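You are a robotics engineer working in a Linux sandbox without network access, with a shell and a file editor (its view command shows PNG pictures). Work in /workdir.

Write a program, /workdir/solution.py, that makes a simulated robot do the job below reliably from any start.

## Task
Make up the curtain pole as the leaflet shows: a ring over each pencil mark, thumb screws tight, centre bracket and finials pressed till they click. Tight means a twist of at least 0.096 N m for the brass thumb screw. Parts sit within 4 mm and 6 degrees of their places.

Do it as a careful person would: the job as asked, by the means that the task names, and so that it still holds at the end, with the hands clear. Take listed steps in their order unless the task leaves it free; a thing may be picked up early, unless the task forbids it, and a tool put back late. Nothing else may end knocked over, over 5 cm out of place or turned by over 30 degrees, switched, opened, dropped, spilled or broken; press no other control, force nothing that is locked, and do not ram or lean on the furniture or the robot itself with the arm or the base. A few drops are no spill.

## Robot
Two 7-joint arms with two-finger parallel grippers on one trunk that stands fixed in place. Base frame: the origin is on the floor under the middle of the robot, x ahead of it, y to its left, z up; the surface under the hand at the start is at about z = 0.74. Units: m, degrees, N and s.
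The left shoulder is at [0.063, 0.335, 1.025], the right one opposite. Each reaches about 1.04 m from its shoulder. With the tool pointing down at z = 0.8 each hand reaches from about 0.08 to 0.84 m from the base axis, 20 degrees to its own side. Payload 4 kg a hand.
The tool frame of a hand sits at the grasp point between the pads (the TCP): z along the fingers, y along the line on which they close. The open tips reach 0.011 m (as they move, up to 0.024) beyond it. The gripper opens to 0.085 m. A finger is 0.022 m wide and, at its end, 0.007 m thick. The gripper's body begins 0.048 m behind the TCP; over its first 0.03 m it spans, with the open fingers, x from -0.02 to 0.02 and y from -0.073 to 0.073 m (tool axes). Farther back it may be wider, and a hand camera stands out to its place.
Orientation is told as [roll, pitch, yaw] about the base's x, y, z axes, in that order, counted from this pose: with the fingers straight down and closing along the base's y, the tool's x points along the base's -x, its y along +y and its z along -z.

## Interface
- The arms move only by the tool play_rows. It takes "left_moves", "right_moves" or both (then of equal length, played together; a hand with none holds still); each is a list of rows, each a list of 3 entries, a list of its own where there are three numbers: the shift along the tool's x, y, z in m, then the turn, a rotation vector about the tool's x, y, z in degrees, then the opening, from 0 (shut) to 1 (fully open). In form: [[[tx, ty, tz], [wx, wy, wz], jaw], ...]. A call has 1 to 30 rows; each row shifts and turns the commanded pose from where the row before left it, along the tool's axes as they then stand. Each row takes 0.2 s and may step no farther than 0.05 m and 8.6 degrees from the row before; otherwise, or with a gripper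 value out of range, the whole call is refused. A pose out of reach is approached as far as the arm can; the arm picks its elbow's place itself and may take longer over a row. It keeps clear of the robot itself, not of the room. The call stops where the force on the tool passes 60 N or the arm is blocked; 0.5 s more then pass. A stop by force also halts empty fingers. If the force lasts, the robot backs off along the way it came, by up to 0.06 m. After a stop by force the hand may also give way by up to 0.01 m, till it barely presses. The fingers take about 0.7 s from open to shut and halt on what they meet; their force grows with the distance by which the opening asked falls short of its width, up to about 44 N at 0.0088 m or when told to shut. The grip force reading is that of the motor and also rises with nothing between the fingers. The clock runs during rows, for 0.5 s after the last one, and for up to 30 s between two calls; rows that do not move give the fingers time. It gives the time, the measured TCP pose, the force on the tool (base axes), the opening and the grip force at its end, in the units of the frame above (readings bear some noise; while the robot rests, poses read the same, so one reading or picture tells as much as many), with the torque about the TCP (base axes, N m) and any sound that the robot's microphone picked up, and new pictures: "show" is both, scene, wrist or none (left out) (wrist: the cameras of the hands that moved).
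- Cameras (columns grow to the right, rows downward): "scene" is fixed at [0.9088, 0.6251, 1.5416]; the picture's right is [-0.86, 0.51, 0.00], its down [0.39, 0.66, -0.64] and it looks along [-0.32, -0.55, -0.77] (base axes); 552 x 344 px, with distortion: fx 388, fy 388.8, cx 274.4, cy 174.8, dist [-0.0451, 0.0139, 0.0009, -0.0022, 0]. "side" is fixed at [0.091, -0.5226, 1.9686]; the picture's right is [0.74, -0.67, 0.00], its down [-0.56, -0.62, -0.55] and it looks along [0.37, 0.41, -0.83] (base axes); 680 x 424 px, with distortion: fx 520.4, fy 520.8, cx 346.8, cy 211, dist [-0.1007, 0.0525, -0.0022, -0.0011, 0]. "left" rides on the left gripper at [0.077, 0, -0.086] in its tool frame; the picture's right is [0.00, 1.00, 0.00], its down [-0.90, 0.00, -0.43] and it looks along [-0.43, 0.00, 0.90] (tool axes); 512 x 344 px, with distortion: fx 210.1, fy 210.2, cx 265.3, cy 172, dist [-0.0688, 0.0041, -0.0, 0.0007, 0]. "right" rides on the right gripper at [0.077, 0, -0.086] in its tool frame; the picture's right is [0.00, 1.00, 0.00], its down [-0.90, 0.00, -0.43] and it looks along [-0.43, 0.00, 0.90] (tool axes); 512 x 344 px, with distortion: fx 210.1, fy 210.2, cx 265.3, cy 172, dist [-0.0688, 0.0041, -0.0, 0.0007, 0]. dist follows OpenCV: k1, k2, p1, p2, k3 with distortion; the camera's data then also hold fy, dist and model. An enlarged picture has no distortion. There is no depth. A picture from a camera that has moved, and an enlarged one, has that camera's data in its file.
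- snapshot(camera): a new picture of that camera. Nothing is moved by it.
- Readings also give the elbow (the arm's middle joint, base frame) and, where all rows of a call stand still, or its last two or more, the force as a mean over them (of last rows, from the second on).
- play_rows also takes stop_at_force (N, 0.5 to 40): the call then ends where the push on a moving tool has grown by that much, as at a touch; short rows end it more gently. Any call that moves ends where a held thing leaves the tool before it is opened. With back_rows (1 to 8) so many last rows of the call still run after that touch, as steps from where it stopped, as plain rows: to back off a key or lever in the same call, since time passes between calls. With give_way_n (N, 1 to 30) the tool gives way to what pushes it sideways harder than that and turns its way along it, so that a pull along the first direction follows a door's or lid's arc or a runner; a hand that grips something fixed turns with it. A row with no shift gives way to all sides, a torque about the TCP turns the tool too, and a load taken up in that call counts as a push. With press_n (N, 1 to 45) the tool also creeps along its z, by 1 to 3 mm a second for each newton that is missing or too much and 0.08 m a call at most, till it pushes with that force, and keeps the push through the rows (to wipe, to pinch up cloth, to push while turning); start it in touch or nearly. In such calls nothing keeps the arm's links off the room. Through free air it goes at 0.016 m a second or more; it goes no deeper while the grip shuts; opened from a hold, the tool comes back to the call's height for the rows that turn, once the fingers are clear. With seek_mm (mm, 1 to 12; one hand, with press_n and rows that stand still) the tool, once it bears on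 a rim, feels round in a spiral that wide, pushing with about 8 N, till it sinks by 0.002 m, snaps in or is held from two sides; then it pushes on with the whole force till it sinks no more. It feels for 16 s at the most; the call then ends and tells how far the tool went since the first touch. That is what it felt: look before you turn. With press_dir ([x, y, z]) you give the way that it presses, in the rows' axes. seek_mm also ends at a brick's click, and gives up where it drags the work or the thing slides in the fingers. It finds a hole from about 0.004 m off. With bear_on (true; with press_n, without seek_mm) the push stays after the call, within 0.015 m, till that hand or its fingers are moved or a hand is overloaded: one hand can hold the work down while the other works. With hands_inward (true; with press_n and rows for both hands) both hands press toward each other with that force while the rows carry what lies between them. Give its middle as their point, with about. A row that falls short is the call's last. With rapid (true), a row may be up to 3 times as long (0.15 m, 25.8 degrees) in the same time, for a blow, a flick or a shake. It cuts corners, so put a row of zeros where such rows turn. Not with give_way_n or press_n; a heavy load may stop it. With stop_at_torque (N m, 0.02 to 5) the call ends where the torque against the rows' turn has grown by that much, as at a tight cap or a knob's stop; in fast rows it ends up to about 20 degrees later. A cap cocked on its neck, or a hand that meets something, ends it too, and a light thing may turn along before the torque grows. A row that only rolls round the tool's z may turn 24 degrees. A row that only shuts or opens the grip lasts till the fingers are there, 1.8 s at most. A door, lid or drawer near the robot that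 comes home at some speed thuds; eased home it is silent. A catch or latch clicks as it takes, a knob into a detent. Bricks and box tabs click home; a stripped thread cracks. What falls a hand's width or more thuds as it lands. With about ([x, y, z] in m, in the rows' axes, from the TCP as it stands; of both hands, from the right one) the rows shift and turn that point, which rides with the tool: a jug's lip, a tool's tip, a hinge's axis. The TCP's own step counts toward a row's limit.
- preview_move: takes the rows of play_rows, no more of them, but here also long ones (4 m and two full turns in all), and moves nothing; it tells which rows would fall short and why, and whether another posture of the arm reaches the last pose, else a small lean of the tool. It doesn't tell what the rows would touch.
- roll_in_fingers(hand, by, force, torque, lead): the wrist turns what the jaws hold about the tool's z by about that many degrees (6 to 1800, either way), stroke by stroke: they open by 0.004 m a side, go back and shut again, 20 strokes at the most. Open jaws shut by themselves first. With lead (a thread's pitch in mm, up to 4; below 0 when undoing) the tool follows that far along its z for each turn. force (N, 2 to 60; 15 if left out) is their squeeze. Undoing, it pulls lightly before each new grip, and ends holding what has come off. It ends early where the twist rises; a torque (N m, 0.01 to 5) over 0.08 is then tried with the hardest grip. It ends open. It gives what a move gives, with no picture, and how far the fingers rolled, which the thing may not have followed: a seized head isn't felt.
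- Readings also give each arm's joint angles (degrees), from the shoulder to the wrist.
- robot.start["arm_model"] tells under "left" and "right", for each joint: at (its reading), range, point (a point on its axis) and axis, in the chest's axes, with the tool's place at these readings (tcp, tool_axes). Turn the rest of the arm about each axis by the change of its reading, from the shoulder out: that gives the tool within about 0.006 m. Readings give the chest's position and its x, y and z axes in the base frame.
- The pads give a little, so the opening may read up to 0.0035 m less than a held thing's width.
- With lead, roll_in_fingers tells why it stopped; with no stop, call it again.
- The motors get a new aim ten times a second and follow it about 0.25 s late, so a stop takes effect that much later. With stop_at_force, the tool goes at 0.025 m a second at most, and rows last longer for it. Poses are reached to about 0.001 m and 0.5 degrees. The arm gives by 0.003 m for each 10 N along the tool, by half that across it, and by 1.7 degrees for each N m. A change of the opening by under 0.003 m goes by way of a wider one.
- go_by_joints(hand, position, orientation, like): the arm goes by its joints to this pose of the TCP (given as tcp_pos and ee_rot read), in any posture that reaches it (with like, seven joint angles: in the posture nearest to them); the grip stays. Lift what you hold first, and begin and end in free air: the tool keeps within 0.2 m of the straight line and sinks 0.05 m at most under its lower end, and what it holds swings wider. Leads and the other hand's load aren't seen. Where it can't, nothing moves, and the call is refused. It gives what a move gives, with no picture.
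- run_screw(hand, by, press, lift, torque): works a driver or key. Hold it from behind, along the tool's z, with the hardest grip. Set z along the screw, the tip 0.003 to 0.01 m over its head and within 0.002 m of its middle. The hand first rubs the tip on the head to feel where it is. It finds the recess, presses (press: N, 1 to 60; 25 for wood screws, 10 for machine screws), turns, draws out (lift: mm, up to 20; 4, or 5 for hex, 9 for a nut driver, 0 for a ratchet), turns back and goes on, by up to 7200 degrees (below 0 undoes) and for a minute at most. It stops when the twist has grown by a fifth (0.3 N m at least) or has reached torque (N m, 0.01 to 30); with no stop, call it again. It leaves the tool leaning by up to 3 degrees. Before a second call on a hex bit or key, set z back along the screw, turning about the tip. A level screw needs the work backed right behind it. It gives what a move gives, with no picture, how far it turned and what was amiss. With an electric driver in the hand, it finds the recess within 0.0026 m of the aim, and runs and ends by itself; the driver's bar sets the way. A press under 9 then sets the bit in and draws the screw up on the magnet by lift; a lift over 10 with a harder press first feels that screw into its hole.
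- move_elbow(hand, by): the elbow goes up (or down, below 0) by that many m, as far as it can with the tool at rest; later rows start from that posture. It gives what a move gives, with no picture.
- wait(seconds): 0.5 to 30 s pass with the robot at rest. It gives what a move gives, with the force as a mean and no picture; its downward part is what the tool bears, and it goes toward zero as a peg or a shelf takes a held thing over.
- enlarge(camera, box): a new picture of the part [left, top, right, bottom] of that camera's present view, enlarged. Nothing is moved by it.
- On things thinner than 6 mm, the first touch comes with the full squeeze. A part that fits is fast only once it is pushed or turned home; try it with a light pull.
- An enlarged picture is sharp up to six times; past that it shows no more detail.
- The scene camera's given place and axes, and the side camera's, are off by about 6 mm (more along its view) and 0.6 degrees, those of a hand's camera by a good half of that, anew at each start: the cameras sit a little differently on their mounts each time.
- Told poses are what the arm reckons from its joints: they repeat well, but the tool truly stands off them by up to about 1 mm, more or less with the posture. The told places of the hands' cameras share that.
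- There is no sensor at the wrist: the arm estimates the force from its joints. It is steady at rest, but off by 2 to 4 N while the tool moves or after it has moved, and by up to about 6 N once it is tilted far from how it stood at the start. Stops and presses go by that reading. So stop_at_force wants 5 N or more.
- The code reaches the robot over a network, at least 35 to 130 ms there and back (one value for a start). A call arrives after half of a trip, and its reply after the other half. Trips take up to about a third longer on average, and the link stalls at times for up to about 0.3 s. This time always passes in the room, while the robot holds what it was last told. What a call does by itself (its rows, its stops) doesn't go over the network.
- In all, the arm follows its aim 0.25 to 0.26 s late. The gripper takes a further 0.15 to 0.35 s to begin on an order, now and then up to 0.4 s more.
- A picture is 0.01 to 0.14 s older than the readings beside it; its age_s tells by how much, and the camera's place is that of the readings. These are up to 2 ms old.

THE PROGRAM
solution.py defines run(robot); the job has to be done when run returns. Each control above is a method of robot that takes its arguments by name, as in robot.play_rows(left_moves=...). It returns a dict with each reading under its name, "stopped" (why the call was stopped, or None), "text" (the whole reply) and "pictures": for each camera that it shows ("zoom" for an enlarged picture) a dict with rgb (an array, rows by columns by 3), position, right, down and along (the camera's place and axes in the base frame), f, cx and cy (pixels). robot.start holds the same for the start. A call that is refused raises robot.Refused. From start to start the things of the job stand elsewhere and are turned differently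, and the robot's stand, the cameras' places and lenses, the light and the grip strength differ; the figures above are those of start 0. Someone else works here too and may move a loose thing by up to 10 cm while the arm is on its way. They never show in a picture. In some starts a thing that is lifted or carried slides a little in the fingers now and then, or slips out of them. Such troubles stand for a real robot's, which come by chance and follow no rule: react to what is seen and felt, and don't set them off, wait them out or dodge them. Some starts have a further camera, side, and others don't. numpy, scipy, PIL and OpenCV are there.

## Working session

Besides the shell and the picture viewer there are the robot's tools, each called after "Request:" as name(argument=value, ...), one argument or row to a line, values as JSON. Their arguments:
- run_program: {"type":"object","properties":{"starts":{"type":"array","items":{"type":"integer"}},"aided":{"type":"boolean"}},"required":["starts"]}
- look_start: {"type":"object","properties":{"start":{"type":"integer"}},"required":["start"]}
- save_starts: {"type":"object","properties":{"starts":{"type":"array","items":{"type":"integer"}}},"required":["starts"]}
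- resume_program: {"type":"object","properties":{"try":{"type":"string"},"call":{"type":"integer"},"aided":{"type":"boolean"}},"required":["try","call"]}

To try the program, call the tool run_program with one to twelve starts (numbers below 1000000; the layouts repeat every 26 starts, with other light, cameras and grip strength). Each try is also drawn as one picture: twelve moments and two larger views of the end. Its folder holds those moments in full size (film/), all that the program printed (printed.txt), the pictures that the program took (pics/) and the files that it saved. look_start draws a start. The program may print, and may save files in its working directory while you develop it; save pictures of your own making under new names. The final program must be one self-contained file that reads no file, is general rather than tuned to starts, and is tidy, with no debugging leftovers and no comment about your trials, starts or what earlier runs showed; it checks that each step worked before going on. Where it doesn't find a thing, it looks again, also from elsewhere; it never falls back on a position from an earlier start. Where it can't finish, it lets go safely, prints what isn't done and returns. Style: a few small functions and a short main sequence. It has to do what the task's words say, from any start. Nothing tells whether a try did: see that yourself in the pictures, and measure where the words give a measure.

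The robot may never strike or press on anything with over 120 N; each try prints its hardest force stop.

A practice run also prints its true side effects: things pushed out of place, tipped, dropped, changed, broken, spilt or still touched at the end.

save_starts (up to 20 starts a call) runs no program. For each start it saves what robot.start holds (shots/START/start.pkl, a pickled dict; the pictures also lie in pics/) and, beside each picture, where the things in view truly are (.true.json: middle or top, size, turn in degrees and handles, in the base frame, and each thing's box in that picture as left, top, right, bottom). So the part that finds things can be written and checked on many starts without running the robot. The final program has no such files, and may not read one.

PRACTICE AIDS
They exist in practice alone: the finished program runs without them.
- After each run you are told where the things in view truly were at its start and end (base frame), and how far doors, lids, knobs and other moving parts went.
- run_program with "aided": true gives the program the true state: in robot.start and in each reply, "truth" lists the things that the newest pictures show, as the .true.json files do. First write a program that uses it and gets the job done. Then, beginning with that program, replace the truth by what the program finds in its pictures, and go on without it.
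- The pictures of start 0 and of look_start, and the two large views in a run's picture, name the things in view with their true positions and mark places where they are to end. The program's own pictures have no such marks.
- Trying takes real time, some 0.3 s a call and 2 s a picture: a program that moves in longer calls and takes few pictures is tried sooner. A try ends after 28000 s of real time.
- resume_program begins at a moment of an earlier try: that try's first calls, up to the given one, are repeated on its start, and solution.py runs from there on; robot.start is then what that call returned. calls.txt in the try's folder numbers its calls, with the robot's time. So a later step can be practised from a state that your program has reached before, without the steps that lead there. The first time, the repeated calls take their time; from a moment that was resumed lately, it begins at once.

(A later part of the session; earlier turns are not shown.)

```bash
cd /workdir/dev; cat g_survey.py h_hold.py
```

```text
# ---------------------------------------------------------------- taking stock of the table

VIEWS = (-0.02, 0.12, 0.26, 0.4, -0.1, -0.24, -0.38, -0.52)
CELL, CORNER, CELLS = 0.003, np.array([0.2, -1.1, 0.0015]), (28, 680, 370)      # a grid over the table; z, y, x
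ANYTHING, BLACK, BRASS, BARE = range(4)
STOCK = {BATTEN: (1, ANYTHING), RACK: (1, ANYTHING), CRADLE: (1, ANYTHING), BLOCK: (1, ANYTHING), POLE: (2, BLACK),
         CENTRE: (1, BLACK), END: (2, BLACK), FINIAL: (2, BRASS), RING: (6, BRASS), SCREW: (2, BRASS)}


def ramp(values, low, high):
    return np.clip((values - low) / (high - low), 0, 1)


def places_of(cells):
    """The x and y of cells of the grid's lowest layer, given by their numbers."""
    return CORNER[:2] + CELL * np.stack(np.divmod(cells, CELLS[2])[::-1], axis=-1)


def materials(picture):
    """How far each pixel shows anything, black metal, brass or the bare table, judged against the table's colour."""
    level = np.log(cv2.GaussianBlur(picture.rgb, (0, 0), 0.7) + 4)
    table = np.median(level[level[..., 2] >= np.quantile(level[..., 2], 0.75)], axis=0)
    red, green, blue = np.moveaxis(level - table, -1, 0).astype(np.float32)
    black = ramp(-green, 0.55, 0.95) * ramp(red - blue, 0.45, 0.25)
    return np.array([np.maximum(black, ramp(red - blue, 0.1, 0.25)), black, ramp(green - (red + blue) / 2, 0.06, 0.16),
                     ramp(green, -0.5, -0.3) * ramp(np.abs(red - blue), 0.16, 0.08)])


@functools.lru_cache(None)
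def points_within(kind):
    """Some points spread through a kind's body, about its middle."""
    points = np.random.default_rng(0).uniform(kind.corners.min(0), kind.corners.max(0), (3000, 3))
    faces = [ConvexHull(solid, qhull_options="QJ").equations for solid in kind.solids]
    return points[np.any([(points @ f[:, :3].T + f[:, 3]).max(1) < -0.0007 for f in faces], axis=0)][:120] - kind.middle


class Overview:
    """Pictures of the table from above. What has been found in them is struck out, so that it is found only once."""

    def __init__(self, pictures):
        self.pictures = pictures
        self.shows = [materials(p) for p in pictures]
        self.open = [np.float32(1 - p.blind) for p in pictures]
        bare = np.max([self.level(p, shows[BARE], 0) for p, shows in zip(pictures, self.shows)], axis=0)
        bare = cv2.morphologyEx(np.uint8(bare > 0.5), cv2.MORPH_OPEN, np.ones((3, 3), np.uint8))
        rim = max(cv2.findContours(bare, cv2.RETR_EXTERNAL, cv2.CHAIN_APPROX_SIMPLE)[0], key=cv2.contourArea)
        self.top = cv2.fillConvexPoly(np.zeros_like(bare), cv2.convexHull(rim), 1) > 0
        self.table = np.float32(CORNER[:2] + CELL * cv2.convexHull(rim)[:, 0])

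    @staticmethod
    def level(picture, image, layer):
        """An image as it would lie on one layer of the grid."""
        M = picture.view @ pose(CORNER + (0, 0, TABLE + CELL * layer))
        lens = [[picture.f, 0, picture.centre[0]], [0, picture.f, picture.centre[1]], [0, 0, 1]]
        return cv2.warpPerspective(image, lens @ (M[:3, [0, 1, 3]] * (CELL, CELL, 1)), CELLS[:0:-1],
                                   flags=cv2.INTER_LINEAR | cv2.WARP_INVERSE_MAP)

    def strike(self, thing):
        for picture, weight in zip(self.pictures, self.open):
            weight[picture.paint(thing.kind.body, thing.pose, 0.0015) > 0] = 0

    def carve(self, material):
        """For each cell of the grid, the share of the pictures that show this material there."""
        images = [np.dstack([shows[material] * weight, weight]) for shows, weight in zip(self.shows, self.open)]
        sums = np.array([sum(self.level(p, image, k) for p, image in zip(self.pictures, images)) for k in range(CELLS[0])])
        return (sums[..., 0] + 0.1) / (sums[..., 1] + 0.3) * self.top

    def likeness(self, thing):
        """How much more of the material lies within the thing's outline than just around it."""
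        sums = np.full((2, 2), 1e-3) * (0, 1)
        for picture, shows, weight in zip(self.pictures, self.shows, self.open):
            mask = picture.paint(thing.kind.solids, thing.pose)
            for k, region in enumerate((mask, cv2.dilate(mask, np.ones((7, 7), np.uint8)) - mask)):
                sums[k] += np.sum((shows[STOCK[thing.kind][1]] * weight)[region > 0]), np.sum(weight[region > 0])
        return sums[0, 0] / (sums[0, 1] + 20) - sums[1, 0] / sums[1, 1]

    def guesses(self, kind, rest, filled, starts):
        """The poses in which a thing, resting so over one of these cells, lies best within the filled cells."""
        within, found = points_within(kind), []
        for yaw in yaws(kind, rest, np.clip(0.5 / np.ptp(within, axis=0).max(), 2, 15)):
            x, y, z = np.round((apply(turn(Z, yaw) @ rest, within) - CORNER * Z) / CELL).astype(int).T
            steps = (np.clip(z, 0, CELLS[0] - 1) * CELLS[1] + y) * CELLS[2] + x
            likely = starts[np.argsort(filled.take(starts[:, None] + steps[:12], mode="clip").sum(1))[-400:]]
            shares = filled.take(likely[:, None] + steps, mode="clip").mean(1)
            found += [(shares[k], likely[k], yaw) for k in np.argsort(shares)[-16:]]
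        return [standing(*places_of(cell), TABLE, yaw) @ rest @ pose(-kind.middle) for _, cell, yaw in sorted(found)[-16:]]

    def refined(self, kind, T):
        """A thing near this pose, fitted to the nearest pictures, and its likeness."""
        thing = Thing(kind, T)
        frame = upright_at(T @ pose(kind.middle))
        near = sorted(self.pictures, key=lambda p: abs(p.tool[1, 3] - frame[1, 3]))[:5 if kind is BATTEN else 3]
        fitted = Thing(kind, fit(near, thing, ON_TABLE, 0.012 if kind in (BATTEN, POLE) else 0.004, frame)[0])
        return max((self.likeness(thing), thing), (self.likeness(fitted) + 0.04, fitted), key=lambda pair: pair[0])

    def ranked(self, kind, filled, starts):
        """The best find over these cells for each way of resting, with its likeness; the best of all comes first."""
        poses = [max(self.guesses(kind, rest, filled, starts), key=lambda T: self.likeness(Thing(kind, T))) for rest in kind.rests]
        return sorted([self.refined(kind, T) for T in poses], key=lambda pair: -pair[0])

    def find(self, kind):
        """The thing of this kind that shows best, if any; its rivals are the poses that show nearly as well."""
        filled = self.carve(STOCK[kind][1])
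        starts = np.flatnonzero(ndimage.maximum_filter(filled[:12].max(0), 15 if kind is RING else 3) > 0.5)
        best, thing = self.ranked(kind, filled, starts)[0] if len(starts) else (0, None)
        log('   ', kind.name, round(float(best), 2), thing and np.round(thing.middle, 3))
        if best < 0.3:
            return None
        if len(kind.rests) > 1:
            nearby = starts[np.linalg.norm(places_of(starts) - thing.middle[:2], axis=1) < 0.02]
            thing.rivals = [t.pose for likeness, t in self.ranked(kind, filled, nearby) if likeness > best - 0.12]
        return thing

    def held_by(self, holder):
        """The rings that stand in the rack, or the half poles that lie in the cradle."""
        kind = RING if holder.kind is RACK else POLE
        found = [self.refined(kind, T) for T in slots_of(holder)]
        log('    slots', [round(float(s), 2) for s, _ in found])
        return [thing for likeness, thing in found if likeness > 0.15]


def above(cell, y):
    """Bring the nearer hand's camera over the table at this y; gives the arm."""
    arm = cell.arms["left" if y > -0.06 else "right"]
    arm.other.park()
    arm.travel(shift(0.6, np.clip(y, VIEWS[-1], max(VIEWS)), 1.03) @ leaning(0, 25))
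    return arm


def overview_pictures(cell):
    pictures = []
    for y in VIEWS:
        arm = above(cell, y)
        pictures.append(arm.picture((92, 4, 440, 238)))
        if arm.load:
            pictures[-1].paint(arm.load.kind.body, arm.load.pose, 0.01, pictures[-1].blind)
    return pictures


def spigot_shows(pictures, T):
    """How much detail the pictures show where a half pole at T would have its spigot."""
    detail = [np.abs(cv2.Laplacian(np.log(cv2.GaussianBlur(p.rgb[..., 1], (0, 0), 1.5) + 10), -1))
              [p.paint([box((0, 210, 0), (10, 10, 4))], T) > p.blind] for p in pictures]
    return np.concatenate(detail + [[0]]).mean()


def look_closer(cell, thing):
    """Settle by two enlarged pictures which way up a thing rests, or which way round a half pole lies."""
    points = apply(thing.pose, thing.kind.corners)
    step = 0.04 if thing.kind is POLE else 0.16
    pictures = [above(cell, thing.middle[1] + offset).look(points, 0.02) for offset in (step, -step)]
    frame = upright_at(thing.pose @ pose(thing.kind.middle))
    fits = [fit(pictures, thing, ON_TABLE, 0.007, frame) for thing.pose in thing.rivals or [thing.pose]]
    thing.pose, thing.rivals = max(fits, key=lambda result: result[1])[0], []
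    if thing.kind is POLE:
        log('    spigot', [spigot_shows(pictures, T) for T in (thing.pose, thing.pose @ shift(y=0.2015) @ turn(Z, 180))])
        thing.pose = max(thing.pose, thing.pose @ shift(y=0.2015) @ turn(Z, 180), key=lambda T: spigot_shows(pictures, T))


def take_stock(cell, pictures):
    """Find the batten and all loose things anew; what is seated on the batten or held in a hand is kept.
    A part that was missed in its place is given up there only if it turns up on the table."""
    view = Overview(pictures)
    batten = view.find(BATTEN)
    expect(batten, "the batten is not to be seen")
    cell.table = view.table
    (cell.front, cell.right), cell.left = view.table.min(0), view.table[:, 1].max()
    cell.batten = cell.batten or batten
    cell.batten.pose = batten.pose @ turn(Z, 180 * (batten.pose[0, 0] < 0))
    missed = [t for t in cell.seated() if t.missing]
    cell.things = [cell.batten] + [t for t in cell.things if t.carrier and t not in missed]
    for thing in [cell.batten] + cell.seated():
        view.strike(thing)
    for kind, (count, _) in STOCK.items():
        while sum(t.kind is kind for t in cell.things) < count and (thing := view.find(kind)):
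            for found in (view.held_by(thing) if kind in (RACK, CRADLE) else []) + [thing]:
                cell.things.append(found)
                view.strike(found)
        cell.things += [t for t in missed if t.kind is kind][:max(count - sum(t.kind is kind for t in cell.things), 0)]


def survey(cell, pictures):
    take_stock(cell, pictures)
    for thing in cell.things:
        if len(thing.rivals) > 1 or thing in cell.loose(POLE):
            look_closer(cell, thing)


def get_ready(cell):
    """Find everything, and learn from the batten how the hand cameras sit on their mounts."""
    pictures = overview_pictures(cell)
    take_stock(cell, pictures)
    close = []
    for arm in cell.arms.values():
        arm.other.park()
        close += batten_pictures(arm)
    agreement = calibrate(cell, close)
    log('CAL', agreement, len(close))
    expect(agreement > 0.7, "the batten does not look as it should")
    survey(cell, pictures)


# ---------------------------------------------------------------- planning how to take and bring parts

class Grip:
    """A tool pose in a part's frame: the tips reach `beyond` the point, which lies `aside` of the pads' middle."""

    def __init__(self, point, heading, lean, width, beyond, aside=0.0):
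        self.pose = pose(point) @ leaning(heading, lean) @ shift(-aside, 0, beyond - tip_reach(width))
        self.width, self.wide, self.eased = width, min(width + 0.014, FULL_GAP), width + 0.008

    def coming(self, T):
        """Tool poses and openings for taking the part from T and lifting it."""
        tool = T @ self.pose
        return [tool @ shift(z=-0.07), tool, shift(z=0.06) @ tool], [self.wide, self.width]

    def bringing(self, path, S):
        """Tool poses and openings for taking the part, turned by S, along a path from above, and leaving it there."""
        tools = [T @ S @ self.pose for T in path]
        return [shift(z=0.04) @ tools[0]] + tools + [tools[-1] @ shift(z=-0.06)], [self.width] * len(path) + [self.eased]


def turns(axis, step):
    return [turn(axis, a) for a in range(0, 360, step)]


# Grips in order of preference; the later ones also suit a part that lies on its side or stands on its head.
CENTRE.grips = ([Grip((0, 0, 0.068), 0, lean, 0.072, 0.016) for lean in (32, 42, 20, 52, 62, 5)]
                + [Grip((0, 0, 0.068), 0, lean, 0.072, 0.005) for lean in (60, 122)])
POLE.grips = [Grip((0, 0.09, 0), -90, lean, 0.016, beyond)
              for lean, beyond in ((30, 0.008), (15, 0.008), (0, 0.008), (15, 0.003), (0, 0.0055))]
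SCREW.grips = ([Grip((0, 0, 0.0115), 0, lean, 0.02, 0.0, -0.011) for lean in (45, 55, 35)]
               + [Grip((0, 0, 0.0115), 0, 0, 0.02, 0.0), Grip((0, 0, 0.0145), 0, 55, 0.02, 0.002),
                  Grip((0, 0, 0.0085), 0, -120, 0.02, 0.003)])
RING.grips = ([Grip((0, 0, 0), 0, lean, 0.005, -0.0145) for lean in (55, 65)]
              + [Grip((0, 0, 0), 0, lean, 0.005, beyond, aside) for lean, beyond, aside in
                 ((42, -0.0125, 0.012), (30, -0.0085, 0.02), (18, -0.006, 0.023))])
END.grips = ([Grip((0, 0, 0.031), 0, lean, 0.014, 0.010) for lean in (62, 70, 55)]
             + [Grip((0, 0, 0.06), 0, lean, 0.014, 0.012) for lean in (5, 25, 40)]
             + [Grip((0, 0, 0.031), heading, 62, 0.014, 0.005) for heading in (0, 90)]
             + [Grip((0, 0, 0.066), 90, lean, 0.0274, 0.009) for lean in (20, 40)])
FINIAL.grips = ([Grip((0, 0, 0.0335), 0, lean, 0.0325, 0.013) for lean in (-35, -45, 68, 55, -25, 30, 5)]
                + [Grip((0, 0, 0.0335), 0, lean, 0.0325, 0.007) for lean in (-50, 55)])
CENTRE.turns = END.turns = RING.turns = turns(Z, 180)
SCREW.turns = FINIAL.turns = turns(Z, 15)
POLE.turns = turns(Y, 10)

Way = collections.namedtuple("Way", "cost arm grip path there here thing", defaults=(None,) * 6)
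NO_WAY = Way(np.inf)


def cheapest(ways):
    return min(ways, key=lambda way: way.cost, default=NO_WAY)


def easiest(arm, moves, obstacles):
    """The least cost among these moves (each its tool poses and openings), and which move has it."""
    rough = np.array([strain_at(arm.side, tools[-2]) if tools[0][2, 2] < -0.15 else np.inf for tools, _ in moves])
    best = (np.inf, 0)
    for k in np.argsort(rough):
        if rough[k] >= best[0]:
            break
        best = min(best, (arm.cost(*moves[k], obstacles), k))
    return best


def ways_to_bring(thing, path, arms):
    """The grips with which one of the arms can take the thing along the path."""
    kind, obstacles, ways = thing.kind, arms[0].cell.obstacles([thing]), []
    for arm, (rank, grip) in itertools.product(arms, enumerate(kind.grips)):
        cost, k = easiest(arm, [grip.bringing(path, S) for S in kind.turns], obstacles)
        if np.isfinite(cost):
            ways.append(Way(cost + 0.4 * rank, arm, grip, path, kind.turns[k]))
    return sorted(ways, key=lambda way: way.cost)


def way_from(thing, T, ways):
    """The cheapest of these ways whose grip also suits taking the thing from T."""
    best = NO_WAY
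    for way in ways:
        if way.cost < best.cost:
            moves = [way.grip.coming(T @ S) for S in thing.kind.turns]
            cost, k = easiest(way.arm, moves, way.arm.cell.obstacles([thing]))
            best = cheapest([best, way._replace(cost=way.cost + cost, here=thing.kind.turns[k], thing=thing)])
    return best


def free_spots(cell, others):
    """A few points on the table, between the two arms, with the most room around them."""
    grid = [(x, y) for x in np.arange(0.54, 0.8, 0.02) for y in np.arange(-0.36, 0.37, 0.02) if cell.on_table(x, y)]
    room = [gaps_to(others, np.array([[x, y, TABLE + 0.01, 0]])).min() for x, y in grid]
    merit = [min(r, 0.075) - 0.08 * abs(y) - 0.1 * abs(x - 0.64) for r, (x, y) in zip(room, grid)]
    spots = []
    for k in np.argsort(merit)[::-1]:
        if room[k] > 0.03 and all(np.hypot(*np.subtract(grid[k], spot)) > 0.09 for spot in spots):
            spots.append(grid[k])
    return spots[:5]


def resting_places(cell, thing):
    """For each way in which the thing can rest, the poses in which it may be set down for a new grip."""
    kind, others = thing.kind, boxes_of([t for t in cell.things if t is not thing])
    slots = [T for holder in cell.loose({RING: RACK, POLE: CRADLE}.get(kind)) for T in slots_of(holder)]
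    slots = [T for T in slots if all(np.linalg.norm(apply(T, kind.middle) - t.middle) > 0.02 for t in cell.loose(kind))]
    if slots:
        return [slots]
    spots = free_spots(cell, others)
    places = [[standing(x, y, TABLE, yaw) @ rest @ shift(*-kind.middle) for x, y in spots for yaw in yaws(kind, rest, 30)]
              for rest in kind.rests]
    return [[T for T in poses if gaps_to(others, moved_balls(T, kind.balls)).min() > 0.01
             and all(cell.on_table(x, y) for x, y, _ in apply(T, kind.corners))] for poses in places]


def way_by_relay(thing, ways, places, relays):
    """The first leg of a way on which the thing is set down and taken anew, up to so many times."""
    arms, best, onward = list(ways[0].arm.cell.arms.values()), NO_WAY, []
    for poses in places:
        seconds = sorted([(way_from(thing, T, ways).cost, k) for k, T in enumerate(poses)])
        for rank, (cost, k) in enumerate(seconds[:12]):
            if cost + 3 < best.cost:
                firsts = [w._replace(cost=w.cost + cost) for w in ways_to_bring(thing, [poses[k]], arms)]
                best = cheapest([best, way_from(thing, thing.pose, firsts)])
                onward += [firsts] * (rank < 2 and len(firsts) > 0)
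    if best is NO_WAY and relays > 1:
        for firsts in onward:
            best = way_by_relay(thing, firsts, places, relays - 1)
            if best is not NO_WAY:
                break
    return best


def plan(cell, kind, path, arms):
    """How to begin bringing a loose part of this kind along the path: straight there, or first to a resting place."""
    things = cell.loose(kind)
    ways = ways_to_bring(things[0], path, arms) if things else []
    best = cheapest(way_from(thing, thing.pose, ways) for thing in things)
    if best.cost > 40 and ways:
        relays = (way_by_relay(thing, ways, resting_places(cell, thing), 3) for thing in things)
        relay = next((way for way in relays if way is not NO_WAY), NO_WAY)
        best = cheapest([best, relay._replace(cost=relay.cost + 20)])
    if np.isinf(best.cost):
        raise Trouble(f"no {kind.name} that can be brought to its place")
    return best


# ---------------------------------------------------------------- taking, carrying and leaving parts

def holds(arm):
    return max(0.0015, arm.grip.width - 0.0045) < arm.gap < arm.grip.width + 0.003


def check_grip(arm):
    expect(holds(arm), f"the {arm.side} hand does not hold the part")


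def close_on(arm, thing, grip, hold):
    """Come to a thing from 7 cm off, steering by the camera, and shut the fingers with the tool at `hold` on it."""
    arm.open_to(max(grip.wide, 0.05))
    expect(see_standing(arm, thing, 0.012), f"the {thing.kind.name} is not where it was")
    arm.open_to(grip.wide)
    arm.go(thing.pose @ hold @ shift(z=-0.05), thing.pose @ hold)
    expect(see_standing(arm, thing, 0.004), f"the {thing.kind.name} is not between the fingers")
    arm.settle(thing.pose @ hold)
    arm.open_to(0)
    arm.grip = grip
    check_grip(arm)
    see_standing(arm, thing, 0.002)


def grasp(way):
    arm, thing = way.arm, way.thing
    arm.other.park()
    arm.travel(*way.grip.coming(thing.pose @ way.here)[0])
    close_on(arm, thing, way.grip, way.here @ way.grip.pose)
    thing.pose = thing.pose @ way.here @ inv(way.there)
    thing.ride(arm)


def check_load(arm):
    check_grip(arm)
    expect(see_load(arm), f"the {arm.load.kind.name} has shifted in the fingers")


def let_go(arm, carrier, local):
    thing = arm.load
    arm.open_to(arm.grip.eased)
    thing.carrier, thing.local, arm.lane = carrier, local, []
    arm.go(arm.pose @ shift(z=-0.06))


def set_down(arm, T):
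    check_grip(arm)
    see_load(arm)
    arm.go(shift(z=0.008) @ T @ inv(arm.load.local))
    arm.move(shift(z=-0.001) @ T @ inv(arm.load.local), speed=0.015, stop_at_force=6)
    let_go(arm, None, T)


def carry(way):
    arm, lane = way.arm, way.grip.bringing(way.path, way.there)[0]
    grasp(way)
    arm.go(shift(z=0.06) @ arm.aim, speed=0.08)
    check_grip(arm)
    arm.travel(*lane)
    check_grip(arm)
    arm.lane = lane[:-1]


def put_away(arm):
    """Set the load down wherever that can be done with the present grip."""
    thing, grip = arm.load, copy.copy(arm.grip)
    grip.pose = inv(thing.local)
    for poses in resting_places(arm.cell, thing):
        poses = [T @ S for T in poses for S in thing.kind.turns]
        moves = [grip.bringing([T], UPRIGHT) for T in poses]
        cost, k = easiest(arm, moves, arm.cell.obstacles())
        if np.isfinite(cost):
            arm.other.park()
            arm.travel(*moves[k][0])
            return set_down(arm, poses[k])
    raise Trouble(f"nowhere to set the {thing.kind.name} down")


def note_loss(arm):
    """A part that slipped out while it was being fitted may have stayed on the work; any other has to be found anew."""
    cell, lost = arm.cell, arm.load
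    lost.ride(cell.batten)
    lost.missing = True
    if lost.place is not None and abs(lost.local[2, 3] - lost.place[2, 3]) < 0.012 and arm.lane:
        lost.local = shift(y=lost.local[1, 3] - lost.place[1, 3]) @ lost.place
    else:
        cell.things.remove(lost)


def back_off(arm):
    """Take a hand out of the work: with a load, by the way it came; without, straight back."""
    cell, arm.aim = arm.cell, arm.pose
    if arm.load and not holds(arm):
        note_loss(arm)
    if not arm.load:
        if arm.gap > 0.002 and arm.opening == 0:
            arm.open_to(arm.gap + 0.01)
        if gaps_to(cell.obstacles(), moved_balls(arm.pose, arm.balls())).min() < 0.008:
            arm.move(arm.pose @ shift(z=-0.05), speed=0.05, stop_at_force=15)
    elif arm.lane:
        legs = [min(apart(arm.pose, T)[0] for T in along_path(leg, 0.002)) for leg in zip(arm.lane, arm.lane[1:])]
        offset = np.argmin(np.round(legs, 3))
        arm.move(*arm.lane[offset::-1], speed=0.05, stop_at_force=15)
    arm.lane = []


def recover(cell):
    """After a trouble: free both hands, see anew where everything is, and set down what is still held."""
    for arm in sorted(cell.arms.values(), key=lambda arm: arm.load is None):
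        back_off(arm)
    if cell.batten:
        survey(cell, overview_pictures(cell))
    for arm in cell.arms.values():
        if arm.load:
            put_away(arm)


def fetch(cell, kind, path, arms=None):
    """Bring a loose part of this kind to above the start of a path to its place; gives the arm that holds it."""
    for _ in range(5):
        places = [cell.batten.pose @ T for T in path]
        way = plan(cell, kind, places, arms or list(cell.arms.values()))
        carry(way)
        if way.path is places:
            way.thing.place = path[-1]
            check_load(way.arm)
            check_batten(way.arm, path[0][1, 3])
            return way.arm
        set_down(way.arm, way.path[0])
    raise Trouble(f"no good grip on the {kind.name}")


def tool_for(arm, local):
    """The tool pose that puts the load at this pose on the batten."""
    return arm.cell.batten.pose @ local @ inv(arm.load.local)


def on_batten(cell, thing):
    return inv(cell.batten.pose) @ thing.pose


def line_up(arm, local):
    """Bring the load to this pose on the batten, look at both from there, and trim."""
    arm.go(tool_for(arm, local))
    check_load(arm)
    check_batten(arm, local[1, 3])
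    arm.settle(tool_for(arm, local))
```

```bash
cd /workdir/dev; cat i_steps.py k_main.py m_full.py
```

```text
# ---------------------------------------------------------------- places on the batten (end is 1 or -1, along its y)

POLE_START, POLE_END, SLEEVE_MIDDLE, SHOE_STOP = 0.002, 0.204, 0.02, 0.1945
DROOP = 2.3          # degrees by which a half pole hangs in the centre bracket until its end bracket carries it
THREAD, THREAD_LENGTH = 6 * 360, 0.006     # from a thumb screw's first touch to its seat
FLUTES = 24
HANGING = POLE_RADIUS + RING_WIRE - RING_RADIUS


def facing(end):
    return turn(Z, 90 - 90 * end)


def sleeve(end):
    """The frame about which a half pole tilts; y points to the pole's tip."""
    return facing(end) @ shift(0, SLEEVE_MIDDLE, POLE_AXIS)


def pole_place(end, droop=0.0):
    return sleeve(end) @ turn(X, -droop) @ shift(y=POLE_START - SLEEVE_MIDDLE)


def screw_place(end, to_go=0.0):
    return shift(0, SLEEVE_MIDDLE * end, POLE_AXIS + POLE_RADIUS + THREAD_LENGTH * to_go / THREAD)


def around(pole, y, drop=0.0):
    """The place of a ring that is around a seated pole, at this distance along the batten."""
    start, along = pole.local[:3, 3], pole.local[:3, 1]
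    return pose(start + along * (y - start[1]) / along[1] + drop * Z)


def seated_at(cell, kind, place):
    middle = pose(kind.middle)
    return next((t for t in cell.seated(kind) if apart(t.place @ middle, place @ middle)[0] < 0.012), None)


def pole_at(cell, end):
    return seated_at(cell, POLE, pole_place(end))


def arm_at(cell, end):
    return cell.arms["left" if end > 0 else "right"]


def lay_pole(pole, local):
    """Bring a seated pole's pose up to date, with those of the rings that hang on it."""
    pole.local = local
    for ring in pole.carrier.cell.seated(RING):
        pass


# ---------------------------------------------------------------- pressing, holding down and checking

def hand_boxes(T, gap):
    """The room that a hand takes, roughly."""
    return [(T @ shift(x, 0, z), size) for x, z, size in (
        (0, 0.005, (0.03, gap + 0.03, 0.045)), (0, -0.05, (0.042, 0.6 * gap + 0.085, 0.07)),
        (0, -0.2, (0.088, 0.088, 0.24)), (0.07, -0.135, (0.07, 0.09, 0.125)))]


def bring_tips(arm, points, direction, beside):
    """Bring the shut fingers just short of one of these points of the work, to push along a direction (batten
    frame), clear of the other hand at the poses `beside`. Gives the poses by which to go back."""
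    cell = arm.cell
    toward = [cell.batten.pose @ pose(point, Rotation.align_vectors(direction, -Z)[0].as_matrix()) for point in points]
    tips = [T @ Grip((0, 0, 0.007), heading, lean, 0, 0, -0.009 * (lean > 0)).pose
            for T in toward for lean in (0, 20, 35, 50) for heading in range(0, 360, 30)]
    moves = [([T @ shift(z=-0.06), T, T], [0, 0]) for T in tips]
    room = [(T, np.add(size, 0.04)) for tool in beside for T, size in hand_boxes(tool, arm.other.gap)]
    cost, k = easiest(arm, moves, cell.obstacles(more=room))
    expect(np.isfinite(cost), "no room to press on the work")
    arm.open_to(0)
    arm.travel(*moves[k][0])
    arm.go(moves[k][0][-1])
    return moves[k][0][1::-1]


@contextlib.contextmanager
def held_down(arm, end, beside=()):
    """While this arm pushes along the batten at one end, the other holds it down toward the other end."""
    helper = arm.other
    points = [(0, -0.238 * end, PLATE_TOP), (-0.02, -0.238 * end, PLATE_TOP), (-0.028, -0.13 * end, 0.022)]
    back = bring_tips(helper, points, -Z, [arm.pose, *beside])
    helper.press(-Z, 25, bear_on=True)
    yield
    helper.go(*back)


def press_till_click(arm, part, direction, forces):
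    """Press along a direction, harder each time, until the part has been heard to click."""
    for newtons in forces:
        if not arm.cell.clicked:
            arm.press(direction, newtons)
    arm.press(direction, 1)
    part.fast = arm.cell.clicked


def push_with_tips(arm, part, point, direction, forces):
    """Push a seated part home by a point of it."""
    back = bring_tips(arm, [apply(part.local, point)], direction, [arm.other.pose])
    arm.cell.clicked = False
    press_till_click(arm, part, direction, forces)
    arm.go(*back)


def push_inward(cell, part, point, end, forces):
    arm = arm_at(cell, end)
    arm.park()
    with held_down(arm, end):
        push_with_tips(arm, part, point, -end * Y, forces)


def look_over(cell, y):
    """Bring the nearer hand's camera before this place along the batten; gives the arm."""
    target = apply(cell.batten.pose, (0, y, 0.07))
    arm = arm_at(cell, target[1] + 0.06)
    arm.other.park()
    view = viewpoint(target, yaw_of(cell.batten.pose), 55, 0.22)
    if np.any(np.greater(apart(arm.pose, view), (0.05, 10))):
        arm.travel(view)
    return arm


def sits(arm, part):
    """Whether a part is seen within 3 mm and 4 degrees of its place."""
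    middle = pose(part.kind.middle)
    check_batten(arm, (part.place @ middle)[1, 3])
    picture = arm.look(apply(part.pose, part.kind.corners), 0.012)
    spread = (1.5, 3, 1, 3, 0, 5) if part.kind is RING else (1, 3, 1, 1, 1, 1)
    part.missing = not accept(part, *fit_along(picture, part, spread, 0.004, part.pose @ middle))
    distance, degrees = apart(part.local @ middle, part.place @ middle)
    log('    PLACE', part.kind.name, not part.missing, np.round((part.local @ middle - part.place @ middle)[:3, 3] * 1000, 1), round(degrees, 1))
    return not part.missing and distance < 0.003 and degrees < 4


def confirm(cell, part, mend):
    """Look at a part that has been left on the batten, and mend its seat if need be."""
    for tries_left in (2, 1, 0):
        if sits(look_over(cell, apply(part.place, part.kind.middle)[1]), part):
            part.local = part.place
            return
        expect(tries_left and not part.missing, f"the {part.kind.name} is not in its place")
        mend()


def slide_in(arm, start, home, direction, newtons):
    """Slide the load from one pose on the batten to another, a little past it, and see that it got there."""
    for _ in range(3):
        line_up(arm, start)
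        arm.move(tool_for(arm, pose(0.003 * direction) @ home), speed=0.025, stop_at_force=newtons)
        check_batten(arm, home[1, 3], reach=0.007)
        check_grip(arm)
        see_load(arm)
        log('    SHORT', (home[:3, 3] - on_batten(arm.cell, arm.load)[:3, 3]) * 1000)
        if (home[:3, 3] - on_batten(arm.cell, arm.load)[:3, 3]) @ direction < 0.003:
            return
    raise Trouble(f"the {arm.load.kind.name} does not go in")


# ---------------------------------------------------------------- the leaflet's steps
# Each step does what is still to be done of it, and then looks at the result.

def make_room(cell):
    """Parts that the growing work would hem in are first moved to where the hands can get at them."""
    work = Thing(WORK, np.eye(4))
    work.carrier = cell.batten
    for thing in cell.loose(SCREW) + cell.loose(END) + cell.loose(FINIAL):
        ways = [Way(0.4 * rank, arm, grip) for arm in cell.arms.values() for rank, grip in enumerate(thing.kind.grips)]
        cell.things.append(work)
        later, places = way_from(thing, thing.pose, ways).cost, resting_places(cell, thing)
        cell.things.remove(work)
        if later > way_from(thing, thing.pose, ways).cost + 12:
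            way = way_by_relay(thing, ways, places, 1)
            if way is not NO_WAY:
                carry(way)
                set_down(way.arm, way.path[0])


def fit_centre_bracket(cell):
    home = shift(z=PLATE_TOP)
    if not seated_at(cell, CENTRE, home):
        start = shift(z=0.022) @ home
        arm = fetch(cell, CENTRE, [start, home])
        cell.clicked = False
        slide_in(arm, start, shift(z=0.003) @ home, -Z, 8)
        press_till_click(arm, arm.load, -Z, (12, 20))
        let_go(arm, cell.batten, home)
    bracket = seated_at(cell, CENTRE, home)

    def press():
        push_with_tips(look_over(cell, 0), bracket, (0, 0, BLOCK_TOP - PLATE_TOP), -Z, (15, 28, 40))

    confirm(cell, bracket, press)
    if not bracket.fast:
        press()
    expect(bracket.fast, "the centre bracket has not clicked")


def fit_pole(cell, end):
    home = pole_place(end)
    if not pole_at(cell, end):
        start = home @ shift(y=0.042)
        arm = fetch(cell, POLE, [start, home], [arm_at(cell, end)])
        with held_down(arm, end, [tool_for(arm, home)]):
            slide_in(arm, start, home, -end * Y, 14)
            arm.load.place = pole_place(end, DROOP)
            let_go(arm, cell.batten, arm.load.place)
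    pole = pole_at(cell, end)
    confirm(cell, pole, lambda: push_inward(cell, pole, (0, 0.216, 0), end, (12,)))


def start_screw(cell, end):
    """Stand a thumb screw in its hole and give it the first part of a turn."""
    resting = screw_place(end, THREAD)
    start = shift(z=0.009) @ resting
    arm = fetch(cell, SCREW, [start, resting, resting @ turn(Z, -20), resting @ turn(Z, -40)])
    arm.load.place = screw_place(end)
    for _ in range(3):
        line_up(arm, start)
        arm.move(tool_for(arm, shift(z=-0.005) @ resting), speed=0.01, stop_at_force=5)
        height = on_batten(cell, arm.load)[2, 3] - resting[2, 3]
        log('    screw rests at', height * 1000)
        if height < 0.0014:
            break
    arm.move(*[tool_for(arm, shift(z=height - 0.002) @ resting @ turn(Z, -a)) for a in range(0, 41, 8)])
    let_go(arm, cell.batten, screw_place(end, THREAD - 40))


def flute_phase(picture, screw):
    """Where the flutes of a screw's knob stand, as an angle in which a whole turn is one flute."""
    a = np.linspace(0, 2 * np.pi, 240, endpoint=False)
    rim = np.stack([np.c_[r * np.cos(a), r * np.sin(a), np.full(len(a), 0.0217)] for r in (0.0085, 0.009, 0.0095)])
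    uv = picture.pixels(apply(picture.view @ screw.pose, rim))
    level = np.log(picture.colours(uv).sum(2) + 10)
    level -= ndimage.uniform_filter1d(level, len(a) // FLUTES, mode="wrap")
    return np.degrees(np.angle(np.sum(level * ~picture.under(picture.blind, uv) * np.exp(1j * FLUTES * a))))


def swings(cell, end, heading, grip, degrees):
    """Tool poses that turn a seated screw clockwise, about this heading of the hand."""
    steps = np.linspace(degrees / 2, -degrees / 2, int(degrees / 8.4) + 2)
    return [cell.batten.pose @ screw_place(end) @ turn(Z, heading + a) @ grip.pose for a in steps]


def stroke(arm, tools):
    """Grip the knob, turn it through these tool poses, let go and swing back."""
    arm.open_to(0)
    expect(abs(arm.gap - SCREW.grips[0].width) < 0.003, "the fingers have missed the thumb screw")
    arm.move(*tools[1:], spin=45)
    arm.opening = 0.028
    arm.play(arm.still() + arm.rows(tools[-2::-1], 0.1, 45))


def see_knob(arm, screw):
    """Follow the batten, which may shift a little under the strokes, by the knob between the fingers."""
    picture = arm.look(apply(screw.pose, (0, 0, 0.018)), 0.02)
    local = screw.local
    screw.missing = not refit([picture], screw, (5, 5, 0.1, 0.1, 0.1, 0), 0.007)
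    expect(not screw.missing, "the thumb screw is not in its hole")
    drift, phase = screw.pose @ inv(local) @ inv(arm.cell.batten.pose), flute_phase(picture, screw)
    arm.cell.batten.pose, screw.local = drift @ arm.cell.batten.pose, local
    return phase


def reach_knob(cell, screw, end):
    """Bring a hand over a screw's knob; gives the arm, and the heading and grip that suit the strokes."""
    choices = [(arm, heading, grip) for arm in cell.arms.values() for heading in range(-60, 61, 15) for grip in SCREW.grips[:3]]
    moves = [swings(cell, end, heading, grip, 80)[::2] for _, heading, grip in choices]
    obstacles = cell.obstacles([screw])
    costs = [c[0].cost([m[0] @ shift(z=-0.06)] + m, [0.028] * len(m), obstacles) for c, m in zip(choices, moves)]
    expect(np.isfinite(min(costs)), "no room to turn the thumb screw")
    (arm, heading, grip), tools = choices[np.argmin(costs)], moves[np.argmin(costs)]
    arm.other.park()
    arm.travel(tools[0] @ shift(z=-0.06), *tools)
    arm.open_to(0.034)
    check_batten(arm, 0)
    see_knob(arm, screw)
    arm.go(swings(cell, end, heading, grip, 80)[0])
    return arm, heading, grip


def tighten_screw(cell, screw, end):
    """Turn a started screw with long strokes to near its seat, then with short ones until the pads, at their
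    hardest grip, slip on the knob twice running: that takes about twice the twist that counts as tight."""
    arm, heading, grip = reach_knob(cell, screw, end)
    to_go = min((screw.local[2, 3] - screw.place[2, 3]) / THREAD_LENGTH, 1) * THREAD
    for count in range(int(to_go - 100) // 80):
        if count % 6 == 0:
            see_knob(arm, screw)
            arm.settle(swings(cell, end, heading, grip, 80)[0])
        stroke(arm, swings(cell, end, heading, grip, 80))
        screw.local = screw_place(end, to_go - 80 * (count + 1))
    slips, short = 0, 1.5 * 360 / FLUTES
    arm.go(*swings(cell, end, heading + 25, grip, 30), swings(cell, end, heading, grip, short)[0])
    phase = see_knob(arm, screw)
    for _ in range(int(1.2 * THREAD / short)):
        arm.settle(swings(cell, end, heading, grip, short)[0])
        stroke(arm, swings(cell, end, heading, grip, short))
        before, phase = phase, see_knob(arm, screw)
        slips = slips + 1 if abs((phase - before + 180) % 360 - 180) < 50 else 0
        log('    flute', round((phase - before) % 360), slips)
        if slips == 2:
            screw.local, screw.fast = screw.place, True
            break
    arm.go(arm.aim @ shift(z=-0.06))
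    expect(screw.fast, "the thumb screw does not get tight")


def fit_screw(cell, end):
    if not seated_at(cell, SCREW, screw_place(end)):
        start_screw(cell, end)
    screw = seated_at(cell, SCREW, screw_place(end))
    if not screw.fast:
        tighten_screw(cell, screw, end)
    confirm(cell, screw, lambda: tighten_screw(cell, screw, end))


def lower_ring(arm, end, y):
    """Take the ring, which is around the pole, to this place along it and let it hang there."""
    pole = pole_at(arm.cell, end)
    arm.go(tool_for(arm, around(pole, y)), speed=0.08)
    check_batten(arm, y)
    check_grip(arm)
    arm.settle(tool_for(arm, around(pole, y, HANGING + 0.002)))
    arm.move(tool_for(arm, around(pole, y, HANGING - 0.001)), speed=0.02)
    arm.load.place = around(pole, y, HANGING)
    let_go(arm, arm.cell.batten, arm.load.place)


def shift_ring(cell, ring, end, y):
    """Take a ring that hangs beside its mark and hang it anew."""
    pole = pole_at(cell, end)
    path = [cell.batten.pose @ T for T in (ring.local, around(pole, ring.local[1, 3]), around(pole, y))]
    way = cheapest(ways_to_bring(ring, path, list(cell.arms.values())))
    expect(way is not NO_WAY, "no room to shift the ring")
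    grasp(way._replace(here=way.there, thing=ring))
    way.arm.go(tool_for(way.arm, around(pole, on_batten(cell, ring)[1, 3])), speed=0.03)
    lower_ring(way.arm, end, y)


def hang_ring(cell, end, mark):
    pole, y = pole_at(cell, end), mark * end
    if not seated_at(cell, RING, around(pole, y, HANGING)):
        arm = fetch(cell, RING, [around(pole, 0.24 * end), around(pole, y), around(pole, y, HANGING + 0.0006)])
        arm.go(tool_for(arm, around(pole, 0.24 * end)))
        lower_ring(arm, end, y)
    ring = seated_at(cell, RING, around(pole, y, HANGING))
    ring.place = around(pole, y, HANGING)
    confirm(cell, ring, lambda: shift_ring(cell, ring, end, y))


@contextlib.contextmanager
def held_level(arm, end, beside):
    """While this arm works at the pose `beside`, the other takes the drooping pole between two rings and levels it."""
    cell, helper, pole = arm.cell, arm.other, pole_at(arm.cell, end)
    point = np.array([0, (MARKS[0] + MARKS[1]) / 2 - POLE_START, 0])
    holds = [pose(point) @ turn(Y, -roll * end) @ Grip((0, 0, 0), -90, -skew, 0.016, 0.008).pose
             for skew in (15, 0, 30) for roll in (70, 55, 40)]
    moves = [([pole.pose @ hold @ shift(z=-0.06), pole.pose @ hold], [0.03]) for hold in holds]
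    cost, k = easiest(helper, moves, cell.obstacles([pole], hand_boxes(beside, arm.gap)))
    expect(np.isfinite(cost), "no room to lift the half pole")
    helper.open_to(0.03)
    helper.travel(*moves[k][0])
    expect(see_pole([helper, arm], end, 0.5), "the half pole is not in its place")
    helper.go(pole.pose @ holds[k])
    helper.open_to(0)
    in_hand = inv(helper.pose) @ pole.pose
    pole.pose = helper.pose @ shift(y=-apply(in_hand, point)[1]) @ in_hand
    for _ in range(3):
        pivot, in_hand = cell.batten.pose @ sleeve(end), inv(helper.pose) @ pole.pose
        lift = pose(R=Rotation.align_vectors(Y, (inv(pivot) @ pole.pose)[:3, 1])[0].as_matrix())
        helper.settle(pivot @ lift @ inv(pivot) @ helper.pose)
        pole.pose = helper.pose @ in_hand
        see_pole([helper, arm], end, 1)
        if apart(around(pole, POLE_END * end), shift(0, POLE_END * end, POLE_AXIS))[0] < 0.001:
            break
    yield
    helper.open_to(0.03)
    helper.go(helper.pose @ shift(z=-0.06))


def slide_into_shoe(arm, end, start, home):
    """Lower the end bracket onto the batten beyond the pole's tip, and slide it over the pole into its shoe."""
    for _ in range(3):
        line_up(arm, start)
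        arm.move(tool_for(arm, shift(z=-0.008) @ start), speed=0.008, stop_at_force=6)
        sunk = on_batten(arm.cell, arm.load)[2, 3] - PLATE_TOP - 0.0005
        arm.move(tool_for(arm, shift(0, -0.003 * end, sunk) @ home), speed=0.02, stop_at_force=10)
        check_batten(arm, 0.17 * end, reach=0.007)
        check_grip(arm)
        if on_batten(arm.cell, arm.load)[1, 3] * end < SHOE_STOP + 0.003:
            return
        arm.go(tool_for(arm, shift(z=-0.004) @ start), speed=0.04)
    raise Trouble("the end bracket does not go into its shoe")


def fit_end_bracket(cell, end):
    home = shift(0, SHOE_STOP * end, PLATE_TOP)
    if not seated_at(cell, END, home):
        start = shift(0, 0.04 * end, 0.004) @ home
        beyond = shift(y=0.016 * end) @ start
        arm = fetch(cell, END, [beyond, start, shift(z=-0.004) @ start, home], [arm_at(cell, end)])
        with held_level(arm, end, tool_for(arm, home)):
            arm.go(tool_for(arm, beyond))
            slide_into_shoe(arm, end, start, home)
        let_go(arm, cell.batten, home)
    bracket, pole = seated_at(cell, END, home), pole_at(cell, end)
    pole.local = pole.place = pole_place(end, 0.3)
    for ring in cell.seated(RING):
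        if ring.place[1, 3] * end > 0:
            ring.local = around(pole, ring.local[1, 3], HANGING)
    confirm(cell, bracket, lambda: push_inward(cell, bracket, (0, 0.007 * end, 0.02), end, (12,)))


def fit_finial(cell, end):
    home = facing(end) @ shift(0, POLE_END, POLE_AXIS) @ turn(X, -90)
    if not seated_at(cell, FINIAL, home):
        start = home @ shift(z=0.022)
        arm = fetch(cell, FINIAL, [start, home], [arm_at(cell, end)])
        with held_down(arm, end, [tool_for(arm, home)]):
            cell.clicked = False
            slide_in(arm, start, home @ shift(z=0.003), -end * Y, 8)
            press_till_click(arm, arm.load, -end * Y, (10, 15, 20))
            let_go(arm, cell.batten, home)
    finial = seated_at(cell, FINIAL, home)

    def press():
        push_inward(cell, finial, (0, 0, 0.05), end, (12, 20, 28))

    confirm(cell, finial, press)
    if not finial.fast:
        press()
    expect(finial.fast, "the finial has not clicked")


# ---------------------------------------------------------------- the job

def clear_hands(cell):
    for arm in cell.arms.values():
        arm.park()


def leaflet():
    """The steps of the job in their order: what each is called, and how it is done."""
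    sides = list(zip(("left", "right"), ENDS))
    return ([("centre bracket", fit_centre_bracket)]
            + [(f"{side} half pole", fit_pole, end) for side, end in sides]
            + [(f"{side} thumb screw", fit_screw, end) for side, end in sides]
            + [(f"{side} ring {k + 1}", hang_ring, end, mark) for side, end in sides for k, mark in enumerate(MARKS)]
            + [(f"{side} end bracket", fit_end_bracket, end) for side, end in sides]
            + [(f"{side} finial", fit_finial, end) for side, end in sides])
def attempt(cell, name, step, *arguments):
    for tries in range(4):
        try:
            if tries: recover(cell)
            step(cell, *arguments)
            return True
        except Trouble as trouble:
            log('TROUBLE', name, trouble, [f'{f.name}:{f.lineno}' for f in traceback.extract_tb(trouble.__traceback__)[1:-1]]); builtins.print('TROUBLE', name, str(trouble)[:50])
            save_state(cell, f'trouble{Dev.calls}')
            if 'truth' in cell.robot.start: alltruth(cell)
    return False
def alltruth(cell):
    tt=[]
    for cam in ('scene','side'):
        if cam in cell.robot.start['pictures']:
            for t in cell.call('snapshot',camera=cam).get('truth') or []:
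                if not any(o['name']==t['name'] and o['centre']==t['centre'] for o in tt): tt.append(t)
    log('ALLTRUE',[(t['name'].split()[-1],t['centre'],t['yaw'],t['tilt']) for t in tt])
_plan=plan
def plan(cell,kind,path,arms):
    w=_plan(cell,kind,path,arms); log('  PLAN',kind.name,w.arm.side,'grip',kind.grips.index(w.grip),round(w.cost,1),'direct' if w.path is path else 'RELAY'); return w
if globals().get('QUICK'):
    def fit_screw(cell,end):
        if not seated_at(cell, SCREW, screw_place(end)): start_screw(cell,end)
        s=seated_at(cell, SCREW, screw_place(end)); s.missing=False
@guarded
def run(robot):
    cell=load_state(robot,STATE) if 'STATE' in globals() else Cell(robot)
    if getattr(cell,'troubled',0): recover(cell)
    steps=[("finding the parts", get_ready), ("making room", make_room)]+leaflet()+leaflet()*(not globals().get('QUICK'))+[('clear',clear_hands)]
    for k,(name,*step) in enumerate(steps):
        if k<getattr(cell,'step',0): continue
        log('STEP',k,name); cell.step=k; cell.troubled=0; save_state(cell,f'{k}'); cell.troubled=1
        if not attempt(cell,name,*step): builtins.print('NOT DONE',name); return
        if k<17: tr(cell,'')
        if k>=globals().get('LAST',99): return
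```

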